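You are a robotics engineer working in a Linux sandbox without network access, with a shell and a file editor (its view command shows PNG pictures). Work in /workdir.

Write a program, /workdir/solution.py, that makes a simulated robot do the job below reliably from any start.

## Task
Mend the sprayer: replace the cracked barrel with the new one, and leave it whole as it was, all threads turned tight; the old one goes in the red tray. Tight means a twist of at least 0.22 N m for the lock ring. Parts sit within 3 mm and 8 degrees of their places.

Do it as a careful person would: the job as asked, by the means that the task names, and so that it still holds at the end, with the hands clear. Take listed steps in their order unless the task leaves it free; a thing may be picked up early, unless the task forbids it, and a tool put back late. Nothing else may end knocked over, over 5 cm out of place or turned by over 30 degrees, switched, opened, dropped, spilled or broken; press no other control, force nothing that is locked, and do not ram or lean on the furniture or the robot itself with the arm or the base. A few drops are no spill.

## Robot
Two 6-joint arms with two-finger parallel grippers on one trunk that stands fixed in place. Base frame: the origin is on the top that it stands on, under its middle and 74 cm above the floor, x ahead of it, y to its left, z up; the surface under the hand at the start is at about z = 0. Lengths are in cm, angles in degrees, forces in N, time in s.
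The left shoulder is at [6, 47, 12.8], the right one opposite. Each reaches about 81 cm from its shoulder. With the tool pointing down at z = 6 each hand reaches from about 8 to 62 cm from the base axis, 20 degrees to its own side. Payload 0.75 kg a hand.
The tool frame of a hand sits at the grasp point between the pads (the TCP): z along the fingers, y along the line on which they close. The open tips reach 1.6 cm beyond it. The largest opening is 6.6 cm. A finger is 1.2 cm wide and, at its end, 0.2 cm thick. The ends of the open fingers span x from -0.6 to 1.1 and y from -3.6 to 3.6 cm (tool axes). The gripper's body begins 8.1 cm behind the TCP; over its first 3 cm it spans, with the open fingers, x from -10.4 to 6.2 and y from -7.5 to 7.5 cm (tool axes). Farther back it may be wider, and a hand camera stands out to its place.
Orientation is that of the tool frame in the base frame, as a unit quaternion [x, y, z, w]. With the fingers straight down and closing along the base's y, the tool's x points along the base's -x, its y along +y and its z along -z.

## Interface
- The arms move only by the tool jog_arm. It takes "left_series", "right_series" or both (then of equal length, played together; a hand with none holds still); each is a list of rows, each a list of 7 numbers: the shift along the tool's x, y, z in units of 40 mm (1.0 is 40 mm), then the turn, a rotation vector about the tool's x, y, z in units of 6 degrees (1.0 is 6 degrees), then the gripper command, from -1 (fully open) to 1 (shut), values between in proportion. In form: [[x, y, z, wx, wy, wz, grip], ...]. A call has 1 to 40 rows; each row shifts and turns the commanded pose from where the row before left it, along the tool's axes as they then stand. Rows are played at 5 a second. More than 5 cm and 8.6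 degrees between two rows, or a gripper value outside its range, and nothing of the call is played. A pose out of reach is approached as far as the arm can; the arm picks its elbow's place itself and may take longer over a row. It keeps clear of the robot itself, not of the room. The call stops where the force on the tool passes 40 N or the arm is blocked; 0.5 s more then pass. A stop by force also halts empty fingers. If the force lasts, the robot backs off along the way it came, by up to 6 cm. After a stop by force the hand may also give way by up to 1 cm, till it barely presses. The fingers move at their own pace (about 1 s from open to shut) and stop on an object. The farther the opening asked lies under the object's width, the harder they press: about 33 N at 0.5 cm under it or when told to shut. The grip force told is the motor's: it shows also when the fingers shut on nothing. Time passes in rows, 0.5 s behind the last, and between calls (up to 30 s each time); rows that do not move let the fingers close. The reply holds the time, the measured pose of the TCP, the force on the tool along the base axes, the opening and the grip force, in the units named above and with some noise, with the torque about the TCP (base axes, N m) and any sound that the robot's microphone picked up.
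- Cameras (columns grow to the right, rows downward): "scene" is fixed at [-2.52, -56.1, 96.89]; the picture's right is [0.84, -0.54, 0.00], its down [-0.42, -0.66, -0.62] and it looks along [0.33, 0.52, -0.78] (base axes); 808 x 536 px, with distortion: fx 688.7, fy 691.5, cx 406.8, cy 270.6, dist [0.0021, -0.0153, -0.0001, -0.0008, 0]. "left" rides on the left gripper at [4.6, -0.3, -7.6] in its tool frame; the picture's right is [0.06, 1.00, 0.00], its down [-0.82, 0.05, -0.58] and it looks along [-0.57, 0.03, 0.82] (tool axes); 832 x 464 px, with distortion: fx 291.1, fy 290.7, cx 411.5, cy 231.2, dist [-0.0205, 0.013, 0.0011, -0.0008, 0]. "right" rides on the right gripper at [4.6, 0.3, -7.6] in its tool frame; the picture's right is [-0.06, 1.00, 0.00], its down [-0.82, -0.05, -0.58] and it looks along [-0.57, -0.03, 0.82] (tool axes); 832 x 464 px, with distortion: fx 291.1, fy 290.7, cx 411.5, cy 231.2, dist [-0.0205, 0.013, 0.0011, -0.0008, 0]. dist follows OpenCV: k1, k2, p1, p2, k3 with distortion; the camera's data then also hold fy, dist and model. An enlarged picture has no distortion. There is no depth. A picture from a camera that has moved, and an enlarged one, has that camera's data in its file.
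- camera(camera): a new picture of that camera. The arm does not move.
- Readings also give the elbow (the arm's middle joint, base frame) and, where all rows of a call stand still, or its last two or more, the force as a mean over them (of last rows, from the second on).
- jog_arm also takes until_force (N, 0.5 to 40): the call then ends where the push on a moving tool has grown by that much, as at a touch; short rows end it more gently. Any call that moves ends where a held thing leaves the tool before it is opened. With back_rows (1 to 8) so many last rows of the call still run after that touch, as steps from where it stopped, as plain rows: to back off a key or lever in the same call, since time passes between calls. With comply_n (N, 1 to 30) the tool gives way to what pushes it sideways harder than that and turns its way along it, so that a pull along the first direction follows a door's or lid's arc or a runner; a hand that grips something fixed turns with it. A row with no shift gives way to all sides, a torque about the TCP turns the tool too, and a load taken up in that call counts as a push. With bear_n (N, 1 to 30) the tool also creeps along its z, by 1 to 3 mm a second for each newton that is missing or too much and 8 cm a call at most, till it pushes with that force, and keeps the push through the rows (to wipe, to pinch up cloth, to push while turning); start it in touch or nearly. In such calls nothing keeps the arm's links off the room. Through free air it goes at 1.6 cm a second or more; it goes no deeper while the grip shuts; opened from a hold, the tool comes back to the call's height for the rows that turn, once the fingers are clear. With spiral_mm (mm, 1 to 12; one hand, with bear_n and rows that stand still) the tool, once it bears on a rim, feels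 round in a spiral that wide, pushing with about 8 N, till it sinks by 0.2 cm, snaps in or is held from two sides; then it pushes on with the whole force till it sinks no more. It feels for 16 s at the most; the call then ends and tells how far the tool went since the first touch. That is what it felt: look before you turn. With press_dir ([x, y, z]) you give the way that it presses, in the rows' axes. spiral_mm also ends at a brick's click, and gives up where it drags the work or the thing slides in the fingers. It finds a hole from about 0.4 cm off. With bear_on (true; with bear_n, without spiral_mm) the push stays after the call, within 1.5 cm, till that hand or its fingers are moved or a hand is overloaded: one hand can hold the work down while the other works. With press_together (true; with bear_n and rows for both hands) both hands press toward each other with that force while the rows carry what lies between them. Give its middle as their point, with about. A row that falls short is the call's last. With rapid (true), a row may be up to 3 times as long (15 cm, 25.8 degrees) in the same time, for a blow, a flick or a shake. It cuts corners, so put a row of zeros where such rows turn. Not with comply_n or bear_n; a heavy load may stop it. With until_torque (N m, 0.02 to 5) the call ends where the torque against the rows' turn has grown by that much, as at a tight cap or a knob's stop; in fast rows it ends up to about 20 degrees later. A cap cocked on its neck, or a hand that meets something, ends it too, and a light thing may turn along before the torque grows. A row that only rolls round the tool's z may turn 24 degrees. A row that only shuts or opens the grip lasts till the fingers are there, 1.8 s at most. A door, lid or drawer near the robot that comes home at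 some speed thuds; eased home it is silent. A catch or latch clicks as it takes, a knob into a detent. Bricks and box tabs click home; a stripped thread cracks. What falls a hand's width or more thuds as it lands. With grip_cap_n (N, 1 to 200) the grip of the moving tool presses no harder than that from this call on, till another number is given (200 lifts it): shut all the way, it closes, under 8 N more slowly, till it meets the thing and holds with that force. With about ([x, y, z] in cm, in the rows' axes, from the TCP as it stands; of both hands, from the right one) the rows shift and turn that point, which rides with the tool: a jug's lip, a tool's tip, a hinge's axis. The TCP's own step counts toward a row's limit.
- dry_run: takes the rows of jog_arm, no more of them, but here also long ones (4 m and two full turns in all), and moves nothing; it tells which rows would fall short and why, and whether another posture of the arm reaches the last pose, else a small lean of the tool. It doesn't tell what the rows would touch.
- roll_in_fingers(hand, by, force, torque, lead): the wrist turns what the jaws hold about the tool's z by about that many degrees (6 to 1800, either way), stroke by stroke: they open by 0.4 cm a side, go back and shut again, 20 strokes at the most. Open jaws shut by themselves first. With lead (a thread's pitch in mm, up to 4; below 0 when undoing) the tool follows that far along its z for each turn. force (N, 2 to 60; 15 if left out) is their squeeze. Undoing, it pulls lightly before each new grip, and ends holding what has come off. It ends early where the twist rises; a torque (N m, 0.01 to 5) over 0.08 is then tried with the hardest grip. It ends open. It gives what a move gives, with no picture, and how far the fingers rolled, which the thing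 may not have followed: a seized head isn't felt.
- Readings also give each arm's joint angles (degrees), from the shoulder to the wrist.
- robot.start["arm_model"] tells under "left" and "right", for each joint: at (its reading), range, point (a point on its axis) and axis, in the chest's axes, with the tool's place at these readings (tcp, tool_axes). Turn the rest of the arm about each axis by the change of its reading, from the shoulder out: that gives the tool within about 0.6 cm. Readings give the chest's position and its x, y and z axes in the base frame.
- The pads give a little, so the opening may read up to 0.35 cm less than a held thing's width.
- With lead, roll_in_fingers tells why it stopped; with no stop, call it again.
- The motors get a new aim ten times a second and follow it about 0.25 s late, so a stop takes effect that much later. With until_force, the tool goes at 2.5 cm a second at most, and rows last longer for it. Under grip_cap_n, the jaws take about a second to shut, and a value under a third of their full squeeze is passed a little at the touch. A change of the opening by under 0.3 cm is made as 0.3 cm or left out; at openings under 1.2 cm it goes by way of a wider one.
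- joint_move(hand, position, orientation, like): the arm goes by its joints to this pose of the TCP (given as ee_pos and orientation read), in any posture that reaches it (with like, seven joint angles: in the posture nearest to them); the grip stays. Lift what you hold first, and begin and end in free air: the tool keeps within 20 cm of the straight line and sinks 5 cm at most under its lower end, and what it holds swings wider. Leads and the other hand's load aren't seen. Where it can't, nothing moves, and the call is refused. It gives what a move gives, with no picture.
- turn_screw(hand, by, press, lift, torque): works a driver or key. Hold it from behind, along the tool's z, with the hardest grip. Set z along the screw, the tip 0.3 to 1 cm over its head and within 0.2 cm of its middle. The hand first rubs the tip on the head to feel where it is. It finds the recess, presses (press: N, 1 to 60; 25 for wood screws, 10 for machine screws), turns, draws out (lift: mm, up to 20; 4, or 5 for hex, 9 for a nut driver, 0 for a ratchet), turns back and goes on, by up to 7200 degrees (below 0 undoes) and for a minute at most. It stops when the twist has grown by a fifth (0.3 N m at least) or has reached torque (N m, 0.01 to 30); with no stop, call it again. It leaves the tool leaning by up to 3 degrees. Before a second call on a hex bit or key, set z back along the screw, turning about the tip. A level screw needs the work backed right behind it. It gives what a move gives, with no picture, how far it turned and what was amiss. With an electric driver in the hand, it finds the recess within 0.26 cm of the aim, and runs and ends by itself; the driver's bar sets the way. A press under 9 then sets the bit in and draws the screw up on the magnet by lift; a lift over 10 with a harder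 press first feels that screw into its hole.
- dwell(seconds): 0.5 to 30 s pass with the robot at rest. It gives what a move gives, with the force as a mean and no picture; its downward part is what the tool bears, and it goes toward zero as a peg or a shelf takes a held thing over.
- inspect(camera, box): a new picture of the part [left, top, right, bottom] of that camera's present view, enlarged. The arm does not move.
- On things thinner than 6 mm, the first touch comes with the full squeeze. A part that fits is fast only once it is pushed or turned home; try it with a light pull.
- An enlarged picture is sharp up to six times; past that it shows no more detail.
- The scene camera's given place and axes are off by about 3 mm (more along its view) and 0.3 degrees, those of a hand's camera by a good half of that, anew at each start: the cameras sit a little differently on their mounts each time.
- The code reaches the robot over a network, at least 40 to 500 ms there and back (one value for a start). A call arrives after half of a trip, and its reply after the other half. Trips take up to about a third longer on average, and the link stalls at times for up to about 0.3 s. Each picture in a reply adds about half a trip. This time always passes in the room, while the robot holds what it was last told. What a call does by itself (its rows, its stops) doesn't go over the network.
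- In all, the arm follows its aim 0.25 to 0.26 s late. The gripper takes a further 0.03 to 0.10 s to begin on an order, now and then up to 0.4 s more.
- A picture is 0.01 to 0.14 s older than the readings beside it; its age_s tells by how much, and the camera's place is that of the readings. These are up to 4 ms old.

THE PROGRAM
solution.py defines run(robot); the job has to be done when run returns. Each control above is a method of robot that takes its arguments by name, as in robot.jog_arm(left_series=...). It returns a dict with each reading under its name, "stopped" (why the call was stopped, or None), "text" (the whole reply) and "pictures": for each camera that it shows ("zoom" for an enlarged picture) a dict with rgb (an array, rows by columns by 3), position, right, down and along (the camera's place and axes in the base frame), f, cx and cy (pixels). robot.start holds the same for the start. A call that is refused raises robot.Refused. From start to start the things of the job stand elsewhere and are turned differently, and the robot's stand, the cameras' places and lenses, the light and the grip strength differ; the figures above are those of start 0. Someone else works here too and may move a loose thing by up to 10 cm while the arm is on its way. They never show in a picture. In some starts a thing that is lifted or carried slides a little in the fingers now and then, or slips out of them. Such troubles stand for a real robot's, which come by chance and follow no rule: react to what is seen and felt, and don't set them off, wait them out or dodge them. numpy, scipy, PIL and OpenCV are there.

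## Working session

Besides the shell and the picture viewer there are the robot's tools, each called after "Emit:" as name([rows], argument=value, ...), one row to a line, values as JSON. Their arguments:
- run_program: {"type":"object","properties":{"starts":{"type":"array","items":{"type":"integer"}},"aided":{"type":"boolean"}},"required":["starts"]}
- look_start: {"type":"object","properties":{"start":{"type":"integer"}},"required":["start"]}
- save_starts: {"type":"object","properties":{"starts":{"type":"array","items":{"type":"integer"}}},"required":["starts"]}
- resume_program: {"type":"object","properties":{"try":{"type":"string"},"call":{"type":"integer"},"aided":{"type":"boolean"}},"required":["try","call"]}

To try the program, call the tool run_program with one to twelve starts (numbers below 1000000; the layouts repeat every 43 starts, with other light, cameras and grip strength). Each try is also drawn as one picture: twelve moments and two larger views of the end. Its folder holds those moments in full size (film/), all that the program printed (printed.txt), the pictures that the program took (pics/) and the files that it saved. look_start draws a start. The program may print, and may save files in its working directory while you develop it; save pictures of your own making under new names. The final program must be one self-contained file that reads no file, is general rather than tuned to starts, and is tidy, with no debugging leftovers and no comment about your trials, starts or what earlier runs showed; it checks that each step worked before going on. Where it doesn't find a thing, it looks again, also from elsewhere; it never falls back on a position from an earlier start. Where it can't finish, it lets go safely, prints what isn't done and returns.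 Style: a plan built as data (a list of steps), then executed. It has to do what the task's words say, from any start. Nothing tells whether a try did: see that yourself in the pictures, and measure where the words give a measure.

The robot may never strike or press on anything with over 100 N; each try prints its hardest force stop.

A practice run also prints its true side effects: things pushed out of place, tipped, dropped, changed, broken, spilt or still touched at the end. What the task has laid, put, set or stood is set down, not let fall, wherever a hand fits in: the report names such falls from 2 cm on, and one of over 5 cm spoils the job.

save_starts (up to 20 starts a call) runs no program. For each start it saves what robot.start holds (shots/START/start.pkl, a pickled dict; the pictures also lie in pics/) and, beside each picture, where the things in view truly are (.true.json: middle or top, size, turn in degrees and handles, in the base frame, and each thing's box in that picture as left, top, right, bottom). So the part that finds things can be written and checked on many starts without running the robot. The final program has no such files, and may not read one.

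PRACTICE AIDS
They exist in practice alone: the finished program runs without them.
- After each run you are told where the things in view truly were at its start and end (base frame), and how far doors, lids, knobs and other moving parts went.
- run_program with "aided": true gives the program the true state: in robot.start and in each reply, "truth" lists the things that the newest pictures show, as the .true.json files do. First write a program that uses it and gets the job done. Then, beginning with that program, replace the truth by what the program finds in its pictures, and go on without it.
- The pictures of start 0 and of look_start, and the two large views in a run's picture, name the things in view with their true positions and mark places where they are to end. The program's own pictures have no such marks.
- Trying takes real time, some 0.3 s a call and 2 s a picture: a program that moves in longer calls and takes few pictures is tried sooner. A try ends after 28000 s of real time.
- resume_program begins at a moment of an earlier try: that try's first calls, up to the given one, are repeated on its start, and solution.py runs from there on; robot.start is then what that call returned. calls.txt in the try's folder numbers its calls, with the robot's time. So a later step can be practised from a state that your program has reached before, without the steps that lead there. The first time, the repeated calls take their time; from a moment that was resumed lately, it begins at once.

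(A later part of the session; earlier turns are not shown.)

```bash
cd /workdir; ls; wc -l src/*.py; cat src/a_geom.py src/b_shapes.py src/c_parts.py
```

```text
dev
pics
runs
shots
solution.py
src
start0
tmp
tools_sheet.py
  111 src/a_geom.py
   94 src/b_shapes.py
  106 src/c_parts.py
  203 src/d_vision.py
  137 src/e_kin.py
  123 src/f_bench.py
  177 src/g_arm.py
  196 src/h_rig.py
  178 src/i_handling.py
  133 src/j_sprayer.py
  326 src/k_job.py
 1784 total
import itertools

import cv2
import numpy as np
from scipy import ndimage
from scipy.sparse.csgraph import dijkstra
from scipy.spatial.distance import cdist
from scipy.spatial.transform import Rotation

UP = np.array([0.0, 0.0, 1.0])


# ---------------------------------------------------------------- geometry (cm, degrees)

def vec(*values):
    return np.array(values, float)


def unit(v):
    return v / (np.linalg.norm(v, axis=-1, keepdims=True) + 1e-12)


def length(v):
    return float(np.linalg.norm(v))


def wrap(angle):
    return (angle + 180.0) % 360.0 - 180.0


def turn(rotation_vector):
    return cv2.Rodrigues(np.radians(np.asarray(rotation_vector, float)))[0]


def turn_of(matrix):
    return Rotation.from_matrix(matrix).as_rotvec(degrees=True)


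def spin(angle):
    return turn([0, 0, angle])


def bearing(v):
    return float(np.degrees(np.arctan2(v[1], v[0])))


def angle_between(a, b):
    return float(np.degrees(np.arctan2(length(np.cross(a, b)), np.dot(a, b))))


def swing(a, b):
    """The shortest rotation that takes direction a to direction b."""
    return turn(unit(np.cross(a, b)) * angle_between(a, b))


class Pose:
    """A place and a set of axes. `a @ b` chains poses, `a(points)` maps points."""

    def __init__(self, p=(0, 0, 0), R=None):
        self.p = np.array(p, float)
        self.R = np.eye(3) if R is None else R

    def __call__(self, points):
        return np.asarray(points, float) @ self.R.T + self.p

    def __matmul__(self, other):
        return Pose(self(other.p), self.R @ other.R)

    def inverse(self):
        return Pose(-self.p @ self.R, self.R.T)

    def shifted(self, step):
        return Pose(self.p + step, self.R)

    def raised(self, height):
        return self.shifted(height * UP)

    def turned(self, angle):
        return Pose(self.p, self.R @ spin(angle))

    def backed(self, distance):
        return self.shifted(-distance * self.axis)

    def toward(self, other, share):
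        return Pose(self.p + share * (other.p - self.p),
                    turn(share * turn_of(other.R @ self.R.T)) @ self.R)

    def gap(self, other):
        return length(other.p - self.p), length(turn_of(other.R @ self.R.T))

    @property
    def axis(self):
        return self.R[:, 2]

    @property
    def yaw(self):
        return bearing(self.R[:, 0])

    @property
    def tilt(self):
        return angle_between(self.axis, UP)


def standing(x, y, yaw=0.0, z=0.0):
    return Pose((x, y, z), spin(yaw))


def pointing(heading, pitch=90.0, roll=0.0):
    """Tool axes with the fingers toward `heading`, `pitch` below level, the camera underneath."""
    return spin(heading) @ turn([0, pitch + 90, 0]) @ spin(roll)


# ---------------------------------------------------------------- the shapes of things

class Cone:
    """A solid of revolution from a to b, with a radius at each end."""

    def __init__(self, a, b, ra, rb, paint):
        a, b = vec(*a), vec(*b)
        self.frame = Pose(a, swing(UP, b - a) if length((b - a)[:2]) > 0 else np.eye(3))
        self.height, self.ra, self.rb, self.paint = length(b - a), ra, rb, paint
        self.slope = (rb - ra) / self.height

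    def raised(self, height):
        a, b = self.frame.raised(height)([(0, 0, 0), (0, 0, self.height)])
        return Cone(a, b, self.ra, self.rb, self.paint)

    def outline(self, eye, step):
        """Points on the two rims and on the sides as seen from `eye`, and the directions there."""
        points, along = [], []
        for z, radius in ((0.0, self.ra), (self.height, self.rb)):
            a = np.linspace(0, 2 * np.pi, max(8, int(2 * np.pi * radius / step)), endpoint=False)
            points.append(np.c_[radius * np.cos(a), radius * np.sin(a), z + 0 * a])
            along.append(np.c_[-np.sin(a), np.cos(a), 0 * a])
        e = (eye - self.frame.p) @ self.frame.R
        ratio = (self.ra + self.slope * e[2]) / (length(e[:2]) + 1e-9)
        if abs(ratio) < 1:
            count = max(1, int(self.height / step))
            z = (np.arange(count) + 0.5) * self.height / count
            for a in np.arctan2(e[1], e[0]) + np.arccos(ratio) * vec(-1, 1):
                out = vec(np.cos(a), np.sin(a), 0)
                points.append(np.outer(self.ra + self.slope * z, out) + np.outer(z, UP))
                along.append(np.tile(unit(self.slope * out + UP), (count, 1)))
        return self.frame(np.vstack(points)), np.vstack(along) @ self.frame.R.T

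    def depth(self, eye, rays):
        """How far each ray runs from `eye` till it meets the solid."""
        e, d = (eye - self.frame.p) @ self.frame.R, rays @ self.frame.R
        r, dr = self.ra - 0.005 + self.slope * e[2], self.slope * d[:, 2]
        a = d[:, 0] ** 2 + d[:, 1] ** 2 - dr ** 2
        b = d[:, :2] @ e[:2] - r * dr
        with np.errstate(invalid="ignore", divide="ignore"):
            side = (-b - np.sqrt(b * b - a * (e[:2] @ e[:2] - r * r))) / a
            z = e[2] + side * d[:, 2]
            best = np.where((side > 0) & (z >= 0) & (z <= self.height), side, np.inf)
            for z, radius in ((0.0, self.ra), (self.height, self.rb)):
                t = (z - e[2]) / d[:, 2]
                inside = np.hypot(e[0] + t * d[:, 0], e[1] + t * d[:, 1]) < radius - 0.005
                best = np.where(inside & (t > 0) & (t < best), t, best)
        return best

    def distance(self, points):
        q = (points - self.frame.p) @ self.frame.R
        z = np.clip(q[:, 2], 0, self.height)
        out = np.maximum(np.hypot(q[:, 0], q[:, 1]) - self.ra - self.slope * z, 0)
        return np.hypot(out, q[:, 2] - z)


class Block:
    """A box between two corners."""

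    def __init__(self, low, high, paint):
        self.low, self.high, self.paint = vec(*low), vec(*high), paint

    def outline(self, eye, step):
        points, along = [], []
        for k, direction in enumerate(np.eye(3)):
            size = self.high[k] - self.low[k]
            run = np.arange(step / 2, max(size, step), step).clip(0, size)
            for corner in itertools.product(*zip(self.low, self.high)):
                if corner[k] == self.low[k]:
                    points.append(vec(*corner) + np.outer(run, direction))
                    along.append(np.tile(direction, (len(run), 1)))
        return np.vstack(points), np.vstack(along)

    def depth(self, eye, rays):
        with np.errstate(invalid="ignore", divide="ignore"):
            a, b = (self.low + 0.005 - eye) / rays, (self.high - 0.005 - eye) / rays
        enter, leave = np.minimum(a, b).max(axis=1), np.maximum(a, b).min(axis=1)
        return np.where((enter > 0) & (enter < leave), enter, np.inf)

    def distance(self, points):
        return np.linalg.norm(points - points.clip(self.low, self.high), axis=1)


def lathe(paint, *profile):
    """Upright cones through (height, radius) pairs; two pairs at one height make a step."""
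    return [Cone((0, 0, z0), (0, 0, z1), r0, r1, paint)
            for (z0, r0), (z1, r1) in zip(profile, profile[1:]) if z1 > z0]


def distance_to(shape, pose, points):
    local = (points - pose.p) @ pose.R
    return np.min([solid.distance(local) for solid in shape], axis=0)


PAINTS = {  # tones (see View), counted from the table's
    "table": (0.0, 0.0, 0.0),
    "cream": (0.08, 0.05, -0.08),
    "frosted": (0.04, -0.02, -0.05),
    "black": (-0.47, 0.04, -0.02),
    "orange": (-0.06, 0.72, -0.38),
    "yellow": (0.0, 0.1, -1.0),
    "brass": (-0.16, 0.27, -0.8),
    "blue": (-0.25, -0.26, 0.4),
    "brown": (-0.33, 0.26, -0.36),
    "maroon": (-0.4, 0.3, 0.0),
    "dark blue": (-0.68, -0.3, 0.45),
    "dark brown": (-0.72, 0.2, -0.22),
    "red": (-0.18, 0.9, 0.0),
}
PAD = vec(0.15, 0, 0.8)  # where the fingers take a part, in the tool's axes
PAINT_NAMES = list(PAINTS)
PAINT_TONES = np.array(list(PAINTS.values()))


class Thing:
    """Something on the table. Its shape stands on the origin of its own frame."""

    def __init__(self, name, shape, paint, height, radius, yaws=(0,)):
        self.name, self.shape, self.paint, self.yaws = name, shape, paint, yaws
        self.height, self.radius, self.middle = height, radius, height / 2 * UP

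    def ways_to_rest(self, x, y):
        return [standing(x, y, yaw) for yaw in self.yaws]


class Part(Thing):
    """A round part of the pump. `seat` is the height of its foot in the sprayer, `mouth` that of
    the rim it goes past. `holds` gives, for each lean of the fingers from its axis, the height
    at which they take it. `width` is the opening read when it is held."""

    def __init__(self, name, shape, paint, height, seat, mouth, holds, width, squeeze):
        super().__init__(name, shape, paint, height, max(solid.ra for solid in shape))
        self.seat, self.mouth, self.holds, self.width, self.squeeze = seat, mouth, holds, width, squeeze
        ends = min(0.7 * self.radius, height / 2)
        self.balls = np.array([(0, 0, z, self.radius) for z in np.linspace(ends, height - ends, 4)])

    def grasp(self, lean=0, roll=0):
        """The tool's pose in the part's frame."""
        R = pointing(0, 90 - lean, roll)
        return Pose(self.holds[lean] * UP - R @ PAD, R)

    def resting(self, x, y, tilt=0.0, yaw=0.0):
        """On the table with its middle over (x, y): upright, lying (tilt 90) or upside down."""
        R = spin(yaw) @ turn([0, tilt, 0])
        level = (self.radius + self.width / 2) / 2 if abs(tilt) == 90 else self.height / 2
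        return Pose(vec(x, y, level) - R @ self.middle, R)

    def ways_to_rest(self, x, y):
        lying = [self.resting(x, y, 90, yaw) for yaw in np.arange(0, 360, 22.5)]
        return [self.resting(x, y), self.resting(x, y, 180)] + lying


def barrel(name, paint):
    shape = (lathe("maroon", (0, 1.33), (0.3, 1.33))
             + lathe(paint, (0.3, 1.44), (8.55, 1.44), (8.55, 1.95), (8.85, 1.95), (8.85, 1.5), (10.6, 1.5))
             + lathe("dark " + paint, (10.6, 1.1), (10.62, 1.1)))
    holds = {0: 10.1, 15: 10.25, 25: 10.35, 45: 5.0, 55: 5.2, 65: 5.5, 75: 5.8, 125: 5.0}
    return Part(name, shape, paint, 10.6, seat=7.3, mouth=15.8, holds=holds, width=2.75, squeeze=200)


OLD_BARREL = barrel("cracked barrel", "brown")
NEW_BARREL = barrel("new barrel", "blue")
RING = Part("lock ring", lathe("black", (0, 2.72), (1.8, 2.72), (1.8, 2.05), (2.6, 2.05)), "black", 2.6,
            seat=14.6, mouth=17.9, holds={0: 1.25, 35: 1.2, 55: 1.2, 125: 1.0, 145: 1.0},
            width=5.25, squeeze=200)
PLUNGER = Part("plunger",
               lathe("orange", (0, 1.05), (0.65, 1.05)) + lathe("cream", (0.65, 0.47), (7.1, 0.47))
               + lathe("orange", (7.1, 1.42), (8.65, 1.42), (9.0, 1.27)), "orange", 9.0,
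               seat=10.9, mouth=17.9, holds={0: 8.2, 45: 8.0, 55: 8.0, 65: 8.0, 75: 8.0, 125: 7.9},
               width=2.68, squeeze=200)
CUP = Part("dosing cup", lathe("frosted", (0, 2.5), (4.1, 2.19)), "frosted", 4.1,
           seat=16.5, mouth=19.9, holds={0: 1.9, 35: 2.0, 45: 2.0, 55: 2.0, 125: 2.0, 135: 2.0},
           width=4.65, squeeze=10)
ASSEMBLED = [OLD_BARREL, RING, PLUNGER, CUP]

# The sprayer's handle points along its x.
HANDLE_BAR = vec(8.85, 0.0, 9.3)
HANDLE = [
    Cone((2.6, 0, 13.55), (7.65, 0, 13.55), 0.8, 0.8, "black"),
    Cone((7.65, 0, 13.45), (8.75, 0, 12.25), 0.8, 0.8, "black"),
    Cone((8.85, 0, 6.0), (8.85, 0, 12.25), 0.8, 0.8, "black"),
]
BODY = (lathe("black", (0, 4.9), (0.65, 4.9))
        + lathe("cream", (0.65, 5.3), (9.4, 5.3), (10.6, 5.03), (11.6, 3.9), (12.5, 2.6))
        + lathe("black", (12.5, 2.83), (14.4, 2.83), (14.4, 2.1), (15.8, 2.1))
        + [Block((4.56, -0.7, 14.3), (7.86, 0.7, 14.76), "orange"),
           Cone((-2.6, 0, 13.55), (-7.6, 0, 13.55), 0.51, 0.51, "black"),
           Cone((-7.6, 0, 13.55), (-8.9, 0, 13.55), 0.64, 0.64, "brass"),
           Cone((-8.9, 0, 13.55), (-9.75, 0, 13.55), 0.64, 0.23, "brass"),
           Cone((0, -2.7, 13.5), (0, -3.5, 13.5), 0.45, 0.45, "yellow"),
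           Cone((0, -3.5, 13.5), (0, -3.9, 13.5), 0.72, 0.72, "yellow")])
SPRAYER = Thing("sprayer", BODY + HANDLE, "black", 24.0, 5.3, yaws=range(0, 360, 20))
TRAY = Thing("red tray",
             [Block((-5, -6, 0), (5, 6, 2.4), "red"), Block((-3.5, -7.5, 0), (3.5, 7.5, 2.4), "red")]
             + [Cone((x, y, 0), (x, y, 2.4), 1.5, 1.5, "red") for x in (-3.5, 3.5) for y in (-6, 6)],
             "red", 2.4, 5.0, yaws=range(0, 180, 15))
TRAY_FLOOR = 0.4
HANDLE_WIDTH = 1.4
THREAD_PITCH, THREAD_TURN = 0.3, 720
```

```bash
cd /workdir; cat src/d_vision.py src/e_kin.py src/f_bench.py
```

```text
# ---------------------------------------------------------------- seeing

class View:
    """A picture with its camera. Colours are kept as tones: brightness, redness and blueness
    on a log scale, so that steps between two paints depend little on the light."""

    def __init__(self, picture, correction=Pose()):
        axes = np.array([picture["right"], picture["down"], picture["along"]], float).T
        self.pose = correction @ Pose(picture["position"], Rotation.from_matrix(axes).as_matrix())
        self.focus = vec(picture["f"], picture.get("fy", picture["f"]))
        self.centre = vec(picture["cx"], picture["cy"])
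        self.lens = np.array(picture.get("dist", np.zeros(5)), float)
        self.rgb = np.asarray(picture["rgb"])
        self.size = vec(self.rgb.shape[1], self.rgb.shape[0])
        self.blocked_at = np.full(self.rgb.shape[:2], 1e3, np.float32)
        smooth = cv2.GaussianBlur(self.rgb.astype(np.float32), (0, 0), 0.9)
        r, g, b = cv2.split(np.log(smooth + 14))
        self.tones = cv2.merge([0.45 * np.log(smooth.mean(axis=2) + 14), r - g, b - g])

    def bend(self, flat):
        k1, k2, p1, p2, k3 = self.lens
        x, y = flat[..., 0], flat[..., 1]
        rr = np.minimum(x * x + y * y, 4.0)
        gain = 1 + rr * (k1 + rr * (k2 + rr * k3))
        return np.stack([x * gain + 2 * p1 * x * y + p2 * (rr + 2 * x * x),
                         y * gain + 2 * p2 * x * y + p1 * (rr + 2 * y * y)], axis=-1)

    def project(self, points):
        q = (np.asarray(points, float) - self.pose.p) @ self.pose.R
        flat = (q[..., :2] / np.maximum(q[..., 2:], 0.05)).clip(-4, 4)
        return self.bend(flat) * self.focus + self.centre

    def rays(self, pixels):
        bent = (np.asarray(pixels, float) - self.centre) / self.focus
        flat = bent
        for _ in range(4 if self.lens.any() else 0):
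            flat = flat + 0.9 * (bent - self.bend(flat))
        return unit(np.concatenate([flat, np.ones_like(flat[..., :1])], axis=-1) @ self.pose.R.T)

    def scale(self, point):
        """Pixels to the centimetre at that point."""
        return self.focus[0] / max((point - self.pose.p) @ self.pose.axis, 1.0)

    def shows(self, points):
        """Which points are in the picture and not behind the robot."""
        pixels = self.project(points)
        inside = ((pixels > 2) & (pixels < self.size - 3)).all(axis=-1)
        at = np.where(inside[..., None], pixels, 0).astype(int)
        return inside & (np.linalg.norm(points - self.pose.p, axis=-1) < self.blocked_at[at[..., 1], at[..., 0]])

    def sample(self, pixels):
        """Tones at a table of pixels (rows, columns, 2)."""
        return cv2.remap(self.tones, pixels.astype(np.float32), None, cv2.INTER_LINEAR,
                         borderMode=cv2.BORDER_REPLICATE)

    def block_by_balls(self, balls):
        ranges = np.linalg.norm(balls[:, :3] - self.pose.p, axis=1)
        for k in np.argsort(-ranges):
            centre, radius = balls[k, :3], balls[k, 3]
            if (centre - self.pose.p) @ self.pose.axis > 2 * radius:
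                cv2.circle(self.blocked_at, self.project(centre).astype(int).tolist(),
                           int(radius * self.scale(centre)) + 1, float(ranges[k] + radius), -1)

    def block_by_hull(self, points):
        hull = cv2.convexHull(self.project(points).astype(np.int32))
        cv2.fillConvexPoly(self.blocked_at, hull, 0.0)
        cv2.polylines(self.blocked_at, [hull], True, 0.0, int(0.025 * self.focus[0]))


def cast(placed, eye, rays):
    """Depth and paint of what each ray meets first, among (shape, pose) pairs."""
    nearest, paints = np.full(len(rays), np.inf), np.zeros(len(rays), int)
    for shape, pose in placed:
        start, directions = (eye - pose.p) @ pose.R, rays @ pose.R
        for solid in shape:
            depths = solid.depth(start, directions)
            paints[depths < nearest] = PAINT_NAMES.index(solid.paint)
            nearest = np.minimum(nearest, depths)
    return nearest, paints


class Edges:
    """Where a shape at a pose would show a step of colour in a view, and what step.
    `others` are placed shapes that may hide it or lie behind it."""

    def __init__(self, view, shape, pose, others=(), step=0.25):
        eye, own = view.pose.p, [(shape, pose)]
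        outlines = [solid.outline((eye - pose.p) @ pose.R, step) for solid in shape]
        points, along = (np.vstack(column) for column in zip(*outlines))
        world = pose(points)
        reach = np.linalg.norm(world - eye, axis=1)
        front = cast(own, eye, unit(world - eye))[0] > reach - 0.06
        points, along, world, reach = points[front], along[front], world[front], reach[front]
        pixels = view.project(world)
        normals = unit(view.project(world + 0.01 * along @ pose.R.T) - pixels)[:, ::-1] * (-1, 1)
        aside = max(1.5, 0.08 * view.scale(pose.p))
        rays = view.rays(np.vstack([pixels + aside * normals, pixels - aside * normals]))
        depths, paints = (a.reshape(2, -1) for a in cast(own, eye, rays))
        self.possible = max(1, int((paints[0] != paints[1]).sum()))
        other_depths, other_paints = (a.reshape(2, -1) for a in cast(others, eye, rays))
        paints = np.where(np.isinf(depths), other_paints, paints)
        keep = (paints[0] != paints[1]) & (other_depths > reach - 0.5).all(axis=0) & view.shows(world)
        self.points, self.pixels, self.normals = points[keep], pixels[keep], normals[keep]
        change = PAINT_TONES[paints[0, keep]] - PAINT_TONES[paints[1, keep]]
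        self.strength = np.linalg.norm(change, axis=1).clip(0.1, 0.6)
        self.either_way = self.strength < 0.15
        self.change = unit(change)

    def __len__(self):
        return len(self.points)

    @property
    def share(self):
        return min(1.0, len(self) / self.possible)

    def match(self, difference):
        """How well tone differences (edges, cases, 3) agree with the steps that are expected."""
        along = np.einsum("eck,ek->ec", difference, self.change)
        size = np.linalg.norm(difference, axis=2)
        return np.where(self.either_way[:, None], size, 2 * along - size) / self.strength[:, None]

    def best_shift(self, view, radius):
        """The shift of the whole outline, within `radius` pixels, that fits the picture best."""
        gap = max(1.5, radius / 9)
        line = gap * np.arange(-int(radius / gap + 0.01), int(radius / gap + 0.01) + 1)
        shifts = np.stack(np.meshgrid(line, line), axis=-1).reshape(-1, 2)
        at, out = self.pixels[:, None] + shifts, (gap + 0.5) * self.normals[:, None]
        match = (2 * self.match(view.sample(at + out) - view.sample(at - out))).clip(0, 1)
        scores = np.average(match, axis=0, weights=self.strength)
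        return shifts[scores.argmax()], float(scores.max())

    def offsets(self, view, radius, width):
        """For each point, how far along its normal the likeliest step lies, and how clear it is."""
        gap = width / 3
        count = int(radius / gap) + 1
        line = np.arange(-count - 3, count + 4) * gap
        tones = view.sample(self.pixels[:, None] + line[:, None] * self.normals[:, None])
        line = line[3:-3]
        broad = self.match(tones[:, 6:] - tones[:, :-6])
        sharp = self.match(tones[:, 4:-2] - tones[:, 2:-4])
        liking = np.sqrt(broad.clip(0, 1) * sharp.clip(0, None)) * np.exp(-0.5 * (line / radius) ** 2)
        best = liking[:, 1:-1].argmax(axis=1) + 1
        rows = np.arange(len(self))
        before, peak, after = (sharp[rows, best + k] for k in (-1, 0, 1))
        nudge = (0.5 * (after - before) / np.maximum(2 * peak - before - after, 1e-6)).clip(-1, 1)
        return line[best] + gap * nudge, (2.5 * broad[rows, best]).clip(0, 1)


class Fit:
    """A pose found in a picture: `share` of the outline is in sight, `quality` of that is borne out.
    `support` also counts how long that outline is."""

    def __init__(self, pose, quality=0.0, share=0.0, count=0):
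        self.pose, self.quality, self.share = pose, quality, share
        self.merit = quality * min(1.0, 0.4 + share)
        self.support = (quality - 0.5) * count

    def __bool__(self):
        return self.merit > 0.5 and self.share > 0.3


def fit_outline(view, shape, guess, pivot, freedom, radius, others=()):
    """Draw a shape's outline onto the picture's edges, from a guess that may be `radius` off.
    `freedom` is how far the guess is trusted: level shift, height, tilt and yaw about `pivot`."""
    level, height, tilt, yaw = freedom
    trust = np.diag(1 / vec(level, level, height, tilt, tilt, yaw) ** 2)

    def posed(x):
        R = turn(x[3:])
        return Pose(pivot + x[:3] + R @ (guess.p - pivot), R @ guess.R)

    x = np.zeros(6)
    stages = [("shift", radius)] + [("shift", radius / 3)] * (radius > 2) + [("draw", r) for r in (3, 2, 1.4, 1)]
    for kind, reach in stages:
        edges = Edges(view, shape, posed(x), others)
        if len(edges) < 12:
            return Fit(posed(x))
        scale = view.scale(posed(x)(edges.points).mean(axis=0))
        tight = max(1.2, 0.07 * scale)
        if kind == "shift":
            shift = edges.best_shift(view, reach * scale)[0]
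            offsets, clear = edges.normals @ shift, np.ones(len(edges))
            noise, softnesses = 0.15 * reach * scale, [1e3]
        else:
            offsets, clear = edges.offsets(view, 2 * reach * tight, max(1.5, 0.05 * scale))
            noise, softnesses = 0.5 * reach * tight, np.geomspace(2, 0.7, 5) * reach * tight
        goals = edges.pixels + offsets[:, None] * edges.normals

        def misses(x):
            return ((goals - view.project(posed(x)(edges.points))) * edges.normals).sum(axis=1)

        miss = misses(x)
        slope = np.array([(miss - misses(x + 0.01 * e)) / 0.01 for e in np.eye(6)]).T
        for round_, softness in enumerate(softnesses):
            left = miss - slope @ change if round_ else miss
            weight = clear / (1 + (left / softness) ** 2) ** 2 * 30 / len(edges) / noise ** 2
            change = np.linalg.solve(slope.T @ (weight[:, None] * slope) + trust,
                                     slope.T @ (weight * miss) - trust @ x)
        x = x + change
    borne = clear * (np.abs(misses(x)) < 1.3 * tight)
    return Fit(posed(x), float(np.average(borne, weights=edges.strength + 0.2)), edges.share, len(edges))


# ---------------------------------------------------------------- the robot's build

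SHOULDERS = {"left": vec(6, 47, 12.8), "right": vec(6, -47, 12.8)}
MIRRORS = {"left": vec(-1, 1, 1, -1, 1, -1), "right": np.ones(6)}
UPPER_ARM, FOREARM, HAND, ELBOW_BEND = 30.59, 30.0, 19.98, 11.25
JOINT_LOW, JOINT_HIGH = vec(-120, -95, 26, -165, 14, -168), vec(120, 64, 165, 165, 120, 168)
JOINT_STEPS = vec(2.5, 2.5, 3, 6, 6, 10)
OPEN = 6.6
CAMERA_PLACE = vec(4.6, 0, -7.6)

# Balls (x, y, z, radius) that cover the gripper, in its tool frame; a finger's y counts from its pad.
FINGER_BALLS = np.array([(0.1, 0.2, 1.1, 0.6), (0, 0.4, -0.2, 0.85), (0, 0.8, -1.8, 1.15),
                         (0, 1.3, -3.7, 1.6), (0, 2.0, -6.2, 2.2)])
PALM_BALLS = np.array([(4.4, 0, -8.8, 1.9), (-8.0, 0, -10.4, 3.0), (-4.5, 0, -11.5, 2.4), (0, 0, -14.0, 3.6),
                       (0, 0, -18.0, 3.6)] + [(0, y, -10.4, 3.2) for y in (-4.8, 0, 4.8)])
# What a finger and its mount hide from the hand's camera.
FINGER_HULLS = [np.array([(0.7, 0, 1.6), (-0.6, 0, 1.6), (0.7, 0.2, 1.6), (1.45, 3.0, -3.6),
                          (-2.0, 0.5, -6.5), (-2.0, 3.0, -6.5)]),
                np.array([(1.85, 1.8, -3.8), (1.85, 6.5, -3.8), (-2.0, 1.8, -6.5), (-2.0, 7.0, -6.5)])]
# The edge of a finger as that camera sees it.
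FINGER_EDGE = np.array([(1.18, 2.06, -1.0), (0.88, 0.05, 1.6), (-0.1, 0, 1.6), (-0.62, 0, -1.5)])
# The camera post between the arms, and the arms' feet.
TRUNK = [Cone((0, 0, 0), (0, 0, 9.5), 5.3, 4.2, "black"), Cone((0, 0, 8), (-16.5, 0, 56.5), 3.0, 3.0, "black"),
         Cone((-15.5, 0, 56), (-12.5, 0, 73), 4.0, 8.0, "black")]
for _foot in SHOULDERS.values():
    TRUNK += [Cone(_foot * (1, 1, 0), _foot * (1, 1, 0.7), 11.5, 5.0, "black"),
              Block(_foot * (1, 1, 0) - (21, 5.5, 0), _foot * (1, 1, 0) + (0, 5.5, 4.5), "black")]


def mount_error(view, opening):
    """How far a hand's camera sits off its given place, by where the dark fingers show in its view
    (taken in the tool's axes). None if they don't stand out."""
    along = np.tile(np.diff(FINGER_EDGE, axis=0), (8, 1))
    points = np.tile(FINGER_EDGE[:-1], (8, 1)) + np.linspace(0.12, 0.88, 8).repeat(3)[:, None] * along + (0, opening / 2, 0)
    points, along = np.vstack([points, points * (1, -1, 1)]), np.vstack([along, along * (-1, 1, -1)])
    normals = unit(view.project(points + 0.01 * along) - view.project(points))[:, ::-1] * (-1, 1)
    error = np.zeros(3)
    for step, count, gap in ((0.15, 6, 3.0), (0.05, 3, 1.5), (0.015, 3, 1.0)):
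        trials = error + step * np.array(list(itertools.product(range(-count, count + 1), repeat=3)))
        pixels = view.project(points - trials[:, None])
        steps = (view.sample(pixels + gap * normals) - view.sample(pixels - gap * normals))[..., 0]
        scores = np.sqrt(steps.clip(0)).mean(axis=1)
        error = trials[scores.argmax()]
    return error if scores.max() > 0.33 else None


def about(axis, angles):
    """Rotations about y (axis 1) or z (axis 2), one for each angle."""
    i, j = (axis + 1) % 3, (axis + 2) % 3
    R = np.tile(np.eye(3), (len(angles), 1, 1))
    R[:, i, i] = R[:, j, j] = np.cos(np.radians(angles))
    R[:, j, i] = np.sin(np.radians(angles))
    R[:, i, j] = -R[:, j, i]
    return R


def links(side, postures):
    """Top of the upper arm, elbow, wrist, TCP and tool axes for rows of six joint angles."""
    q = np.atleast_2d(postures).T
    swung = about(2, q[0])
    top = SHOULDERS[side] + UPPER_ARM * (swung @ about(1, q[1]))[:, :, 2]
    elbow = SHOULDERS[side] + UPPER_ARM * (swung @ about(1, q[1] + ELBOW_BEND))[:, :, 2]
    forearm = swung @ about(1, q[1] + q[2])
    wrist = elbow + FOREARM * forearm[:, :, 2]
    axes = forearm @ about(2, q[3]) @ about(1, q[4]) @ about(2, q[5])
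    return top, elbow, wrist, wrist + HAND * axes[:, :, 2], axes


def tool_at(side, posture):
    tcp, axes = links(side, posture)[3:]
    return Pose(tcp[0], axes[0])


def posture_for(side, tool):
    """Joint angles that reach a pose, or None. The wrist is always bent the same way,
    so that it never has to pass its dead point."""
    wrist = tool.p - HAND * tool.axis - SHOULDERS[side]
    cosine = (wrist @ wrist - UPPER_ARM ** 2 - FOREARM ** 2) / (2 * UPPER_ARM * FOREARM)
    if abs(cosine) > 1:
        return None
    bend = np.arccos(cosine)
    lean = (np.arctan2(length(wrist[:2]), wrist[2])
            - np.arctan2(FOREARM * np.sin(bend), UPPER_ARM + FOREARM * np.cos(bend)))
    arm = vec(bearing(wrist), np.degrees(lean) - ELBOW_BEND, np.degrees(bend) + ELBOW_BEND)
    M = (spin(arm[0]) @ turn([0, arm[1] + arm[2], 0])).T @ tool.R
    hand = vec(bearing(M[:, 2]), np.degrees(np.arccos(np.clip(M[2, 2], -1, 1))), bearing(M[2] * (-1, 1, 0)))
    posture = np.r_[arm, hand]
    return posture if (posture > JOINT_LOW).all() and (posture < JOINT_HIGH).all() else None


def postures_for(side, tools):
    """The postures through a row of poses, or None if the arm can't go smoothly through them all."""
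    postures = []
    for tool in tools:
        posture = posture_for(side, tool)
        if posture is None or postures and np.abs(posture - postures[-1]).max() > 50:
            return None
        postures.append(posture)
    return np.array(postures)


def strain(postures):
    """How near a row of postures comes to the joints' limits, and how twisted it is."""
    margins = np.minimum(postures - JOINT_LOW, JOINT_HIGH - postures)
    return float(((15 - margins).clip(0).sum(axis=1) / 10 + np.abs(postures[:, 3:6:2]).sum(axis=1) / 300).max())


def lifted(side, posture, height, drawn_in):
    """A posture with the hand at least so high, and drawn toward the shoulder as far as that takes."""
    tool = tool_at(side, posture)
    inward = unit((SHOULDERS[side] - tool.p) * (1, 1, 0))
    for distance in range(drawn_in, 32, 2):
        found = posture_for(side, tool.raised(max(0, height - tool.p[2])).shifted(distance * inward))
        if found is not None:
            return found
    return posture


def along_corners(corners):
    """Postures on the straight lines from each corner to the next, about 2 cm of the tool's way apart."""
    return np.vstack([np.linspace(a, b, int(np.abs((b - a) / JOINT_STEPS).max()) + 2) for a, b in zip(corners, corners[1:])])


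def arm_balls(side, postures, opening, load=()):
    """Balls that cover the arm in each posture: the fingers first, then the load, then the rest."""
    top, elbow, wrist, tcp, axes = links(side, postures)
    finger = FINGER_BALLS + (0, opening / 2, 0, 0)
    local = np.vstack([finger, finger * (1, -1, 1, 1), np.reshape(load, (-1, 4)), PALM_BALLS])
    hand = tcp[:, None] + local[:, :3] @ axes.transpose(0, 2, 1)
    shares = np.linspace(0, 1, 7)[None, :, None]
    forearm = wrist[:, None] + shares * (elbow - wrist)[:, None]
    upper = top[:, None] + shares * (SHOULDERS[side] - top)[:, None]
    centres = np.concatenate([hand, forearm, upper], axis=1)
    radii = np.r_[local[:, 3], 3.6, 4.4, 4.4, 3.8, 3.8, 4.4, 5.4, 4.6, [3.6] * 6]
    return np.concatenate([centres, np.broadcast_to(radii[:, None], centres.shape[:2] + (1,))], axis=2)


# ---------------------------------------------------------------- what is known of the table

CORNER = vec(-10, -75, 0)
GRID = CORNER + np.stack(np.meshgrid(np.arange(86), np.arange(151), [0], indexing="ij"), axis=-1)[:, :, 0]
GRID_X, GRID_Y = GRID[..., 0], GRID[..., 1]
TABLE_TOP = (GRID_X > -7) & (GRID_X < 61) & (GRID_Y > -68)
UNSEEN, BARE, CLUTTER, WHITE = range(4)
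GROUND_HEIGHTS = vec(2.5, 0.0, 4.4, 9.0)
LEAFLET_SLOPE, LEAFLET_HEIGHT, HEADROOM = 1.8, 27.5, 42


def cells(points):
    """Indices of the grid cells under some points."""
    at = np.rint(np.asarray(points)[..., :2] - CORNER[:2]).astype(int)
    return at[..., 0].clip(0, GRID.shape[0] - 1), at[..., 1].clip(0, GRID.shape[1] - 1)


def best(fits, count=1):
    return sorted(fits, key=lambda fit: -fit.merit)[:count]


class Bench:
    """The places of the things of the job, the heights of the parts `fitted` in the sprayer, and a map
    of whatever else is on the table. Behind `back`, past the farthest thing, leaflets may lean."""

    def __init__(self):
        self.places = {}
        self.fitted = {part: part.seat for part in ASSEMBLED}
        self.charts = {"scene": np.zeros(GRID_X.shape, int), "hand": np.zeros(GRID_X.shape, int)}
        self.back = 35.0
        self.redraw()

    def shape(self, thing):
        if thing is SPRAYER:
            return SPRAYER.shape + [solid.raised(height) for part, height in self.fitted.items() for solid in part.shape]
        return thing.shape

    def placed(self, *but):
        return [(self.shape(thing), pose) for thing, pose in self.places.items() if thing not in but]

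    def note(self, thing, pose):
        self.places[thing] = pose
        far = pose(thing.middle)[0] + thing.radius + 2.5
        if far > self.back + 0.5:
            self.back = far
            self.redraw()

    def open_ground(self, view):
        """The cells that a view shows from high enough, with no known thing before them."""
        rays = unit(GRID - view.pose.p)
        covered = np.isfinite(cast(self.placed() + [(TRUNK, Pose())], view.pose.p, rays.reshape(-1, 3))[0])
        covered = ndimage.binary_dilation(covered.reshape(GRID_X.shape), np.ones((3, 3)), 2)
        return view.shows(GRID) & (rays[..., 2] < -0.45) & ~covered

    def table_tone(self, view):
        """The tones of the bare table in a view, or None if too little of it shows."""
        middle = self.open_ground(view) & TABLE_TOP & (GRID_X < self.back) & (GRID_Y > -30)
        return np.median(view.sample(view.project(GRID))[middle], axis=0) if middle.sum() > 80 else None

    def chart(self, view, source):
        table = self.table_tone(view)
        if table is None:
            return
        bright, red, blue = np.moveaxis(cv2.medianBlur(view.sample(view.project(GRID)) - table, 3), -1, 0)
        tint = np.hypot(red, blue)
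        white = (tint < 0.25) & (bright > 0.02) & (bright + 2 * red > 0.11)
        bare = (tint < 0.06) & (bright > -0.3) & ~white
        solid = ndimage.binary_opening(~bare, np.ones((2, 2)))
        seen = self.open_ground(view)
        self.charts[source][seen] = np.where(solid, np.where(white, WHITE, CLUTTER), BARE)[seen]
        self.redraw()

    def redraw(self):
        self.ground = np.where(self.charts["scene"] != UNSEEN, self.charts["scene"], self.charts["hand"])
        self.ground[(self.ground == WHITE) & (GRID_X > self.back)] = CLUTTER
        heights = np.maximum(GROUND_HEIGHTS[self.ground], (LEAFLET_SLOPE * (GRID_X - self.back)).clip(0, LEAFLET_HEIGHT))
        heights[~TABLE_TOP & (GRID_X > 0)] = HEADROOM
        self.room = ndimage.distance_transform_edt(np.arange(HEADROOM) + 0.5 > heights[..., None]) - 0.5
        usable = TABLE_TOP & (GRID_X <= self.back)
        self.bare_within = ndimage.distance_transform_edt(usable & (self.ground == BARE))
        self.free_within = ndimage.distance_transform_edt(usable & (self.ground <= BARE))

    def distances(self, points, but=()):
        """How far each point is from the known things and the robot's trunk."""
        flat = points.reshape(-1, 3)
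        each = [distance_to(shape, pose, flat) for shape, pose in self.placed(*but) + [(TRUNK, Pose())]]
        return np.min(each, axis=0).reshape(points.shape[:-1])

    def room_at(self, points):
        """How far each point is from the table and from what is only charted."""
        at = np.moveaxis(points - CORNER - 0.5 * UP, -1, 0)
        return np.minimum(ndimage.map_coordinates(self.room, at, order=1, mode="nearest"), points[..., 2])

    def hunt(self, view, thing):
        """Search a whole view for a thing: where its colour shows, in every way that it can rest."""
        shape, others, table = self.shape(thing), self.placed(thing), self.table_tone(view)
        if table is None:
            return Fit(Pose())
        paint, spots = vec(*PAINTS[thing.paint]), []
        for height in {thing.ways_to_rest(0, 0)[k](thing.middle)[2] for k in (0, -1)}:
            tones = view.sample(view.project(GRID + height * UP)) - table
            alike = np.linalg.norm((tones - paint) * (0.7, 1, 1), axis=2) < 0.1 + 0.35 * length(paint)
            alike &= np.linalg.norm(tones - cv2.blur(tones, (25, 25)), axis=2) > 0.08
            alike &= view.shows(GRID + height * UP) & TABLE_TOP & (GRID_X < 54)
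            mass = cv2.GaussianBlur(alike.astype(np.float32), (0, 0), 2.0)
            peaks = np.argwhere((mass == ndimage.maximum_filter(mass, 5)) & (mass > 0.07))
            spots += [(mass[i, j], height, GRID[i, j]) for i, j in peaks]

        def trial(pose):
            edges = Edges(view, shape, pose, others, step=0.6)
            if len(edges) < 10:
                return Fit(pose)
            return Fit(pose, edges.best_shift(view, 4.0 * view.scale(pose(thing.middle)))[1], edges.share)

        choices = [[pose for pose in thing.ways_to_rest(*spot[:2]) if abs(pose(thing.middle)[2] - height) < 0.1]
                   for _, height, spot in sorted(spots, key=lambda case: -case[0])[:40]]
        choices.sort(key=lambda poses: -max(trial(pose).merit for pose in poses[::5]))
        trials = best([trial(pose) for poses in choices[:6] for pose in poses], 6)
        fits = [fit_outline(view, shape, fit.pose, fit.pose(thing.middle), (4, 0.4, 1.5, 15), 4.0, others)
                for fit in trials]
        return best(fits + [Fit(Pose())])[0]
```

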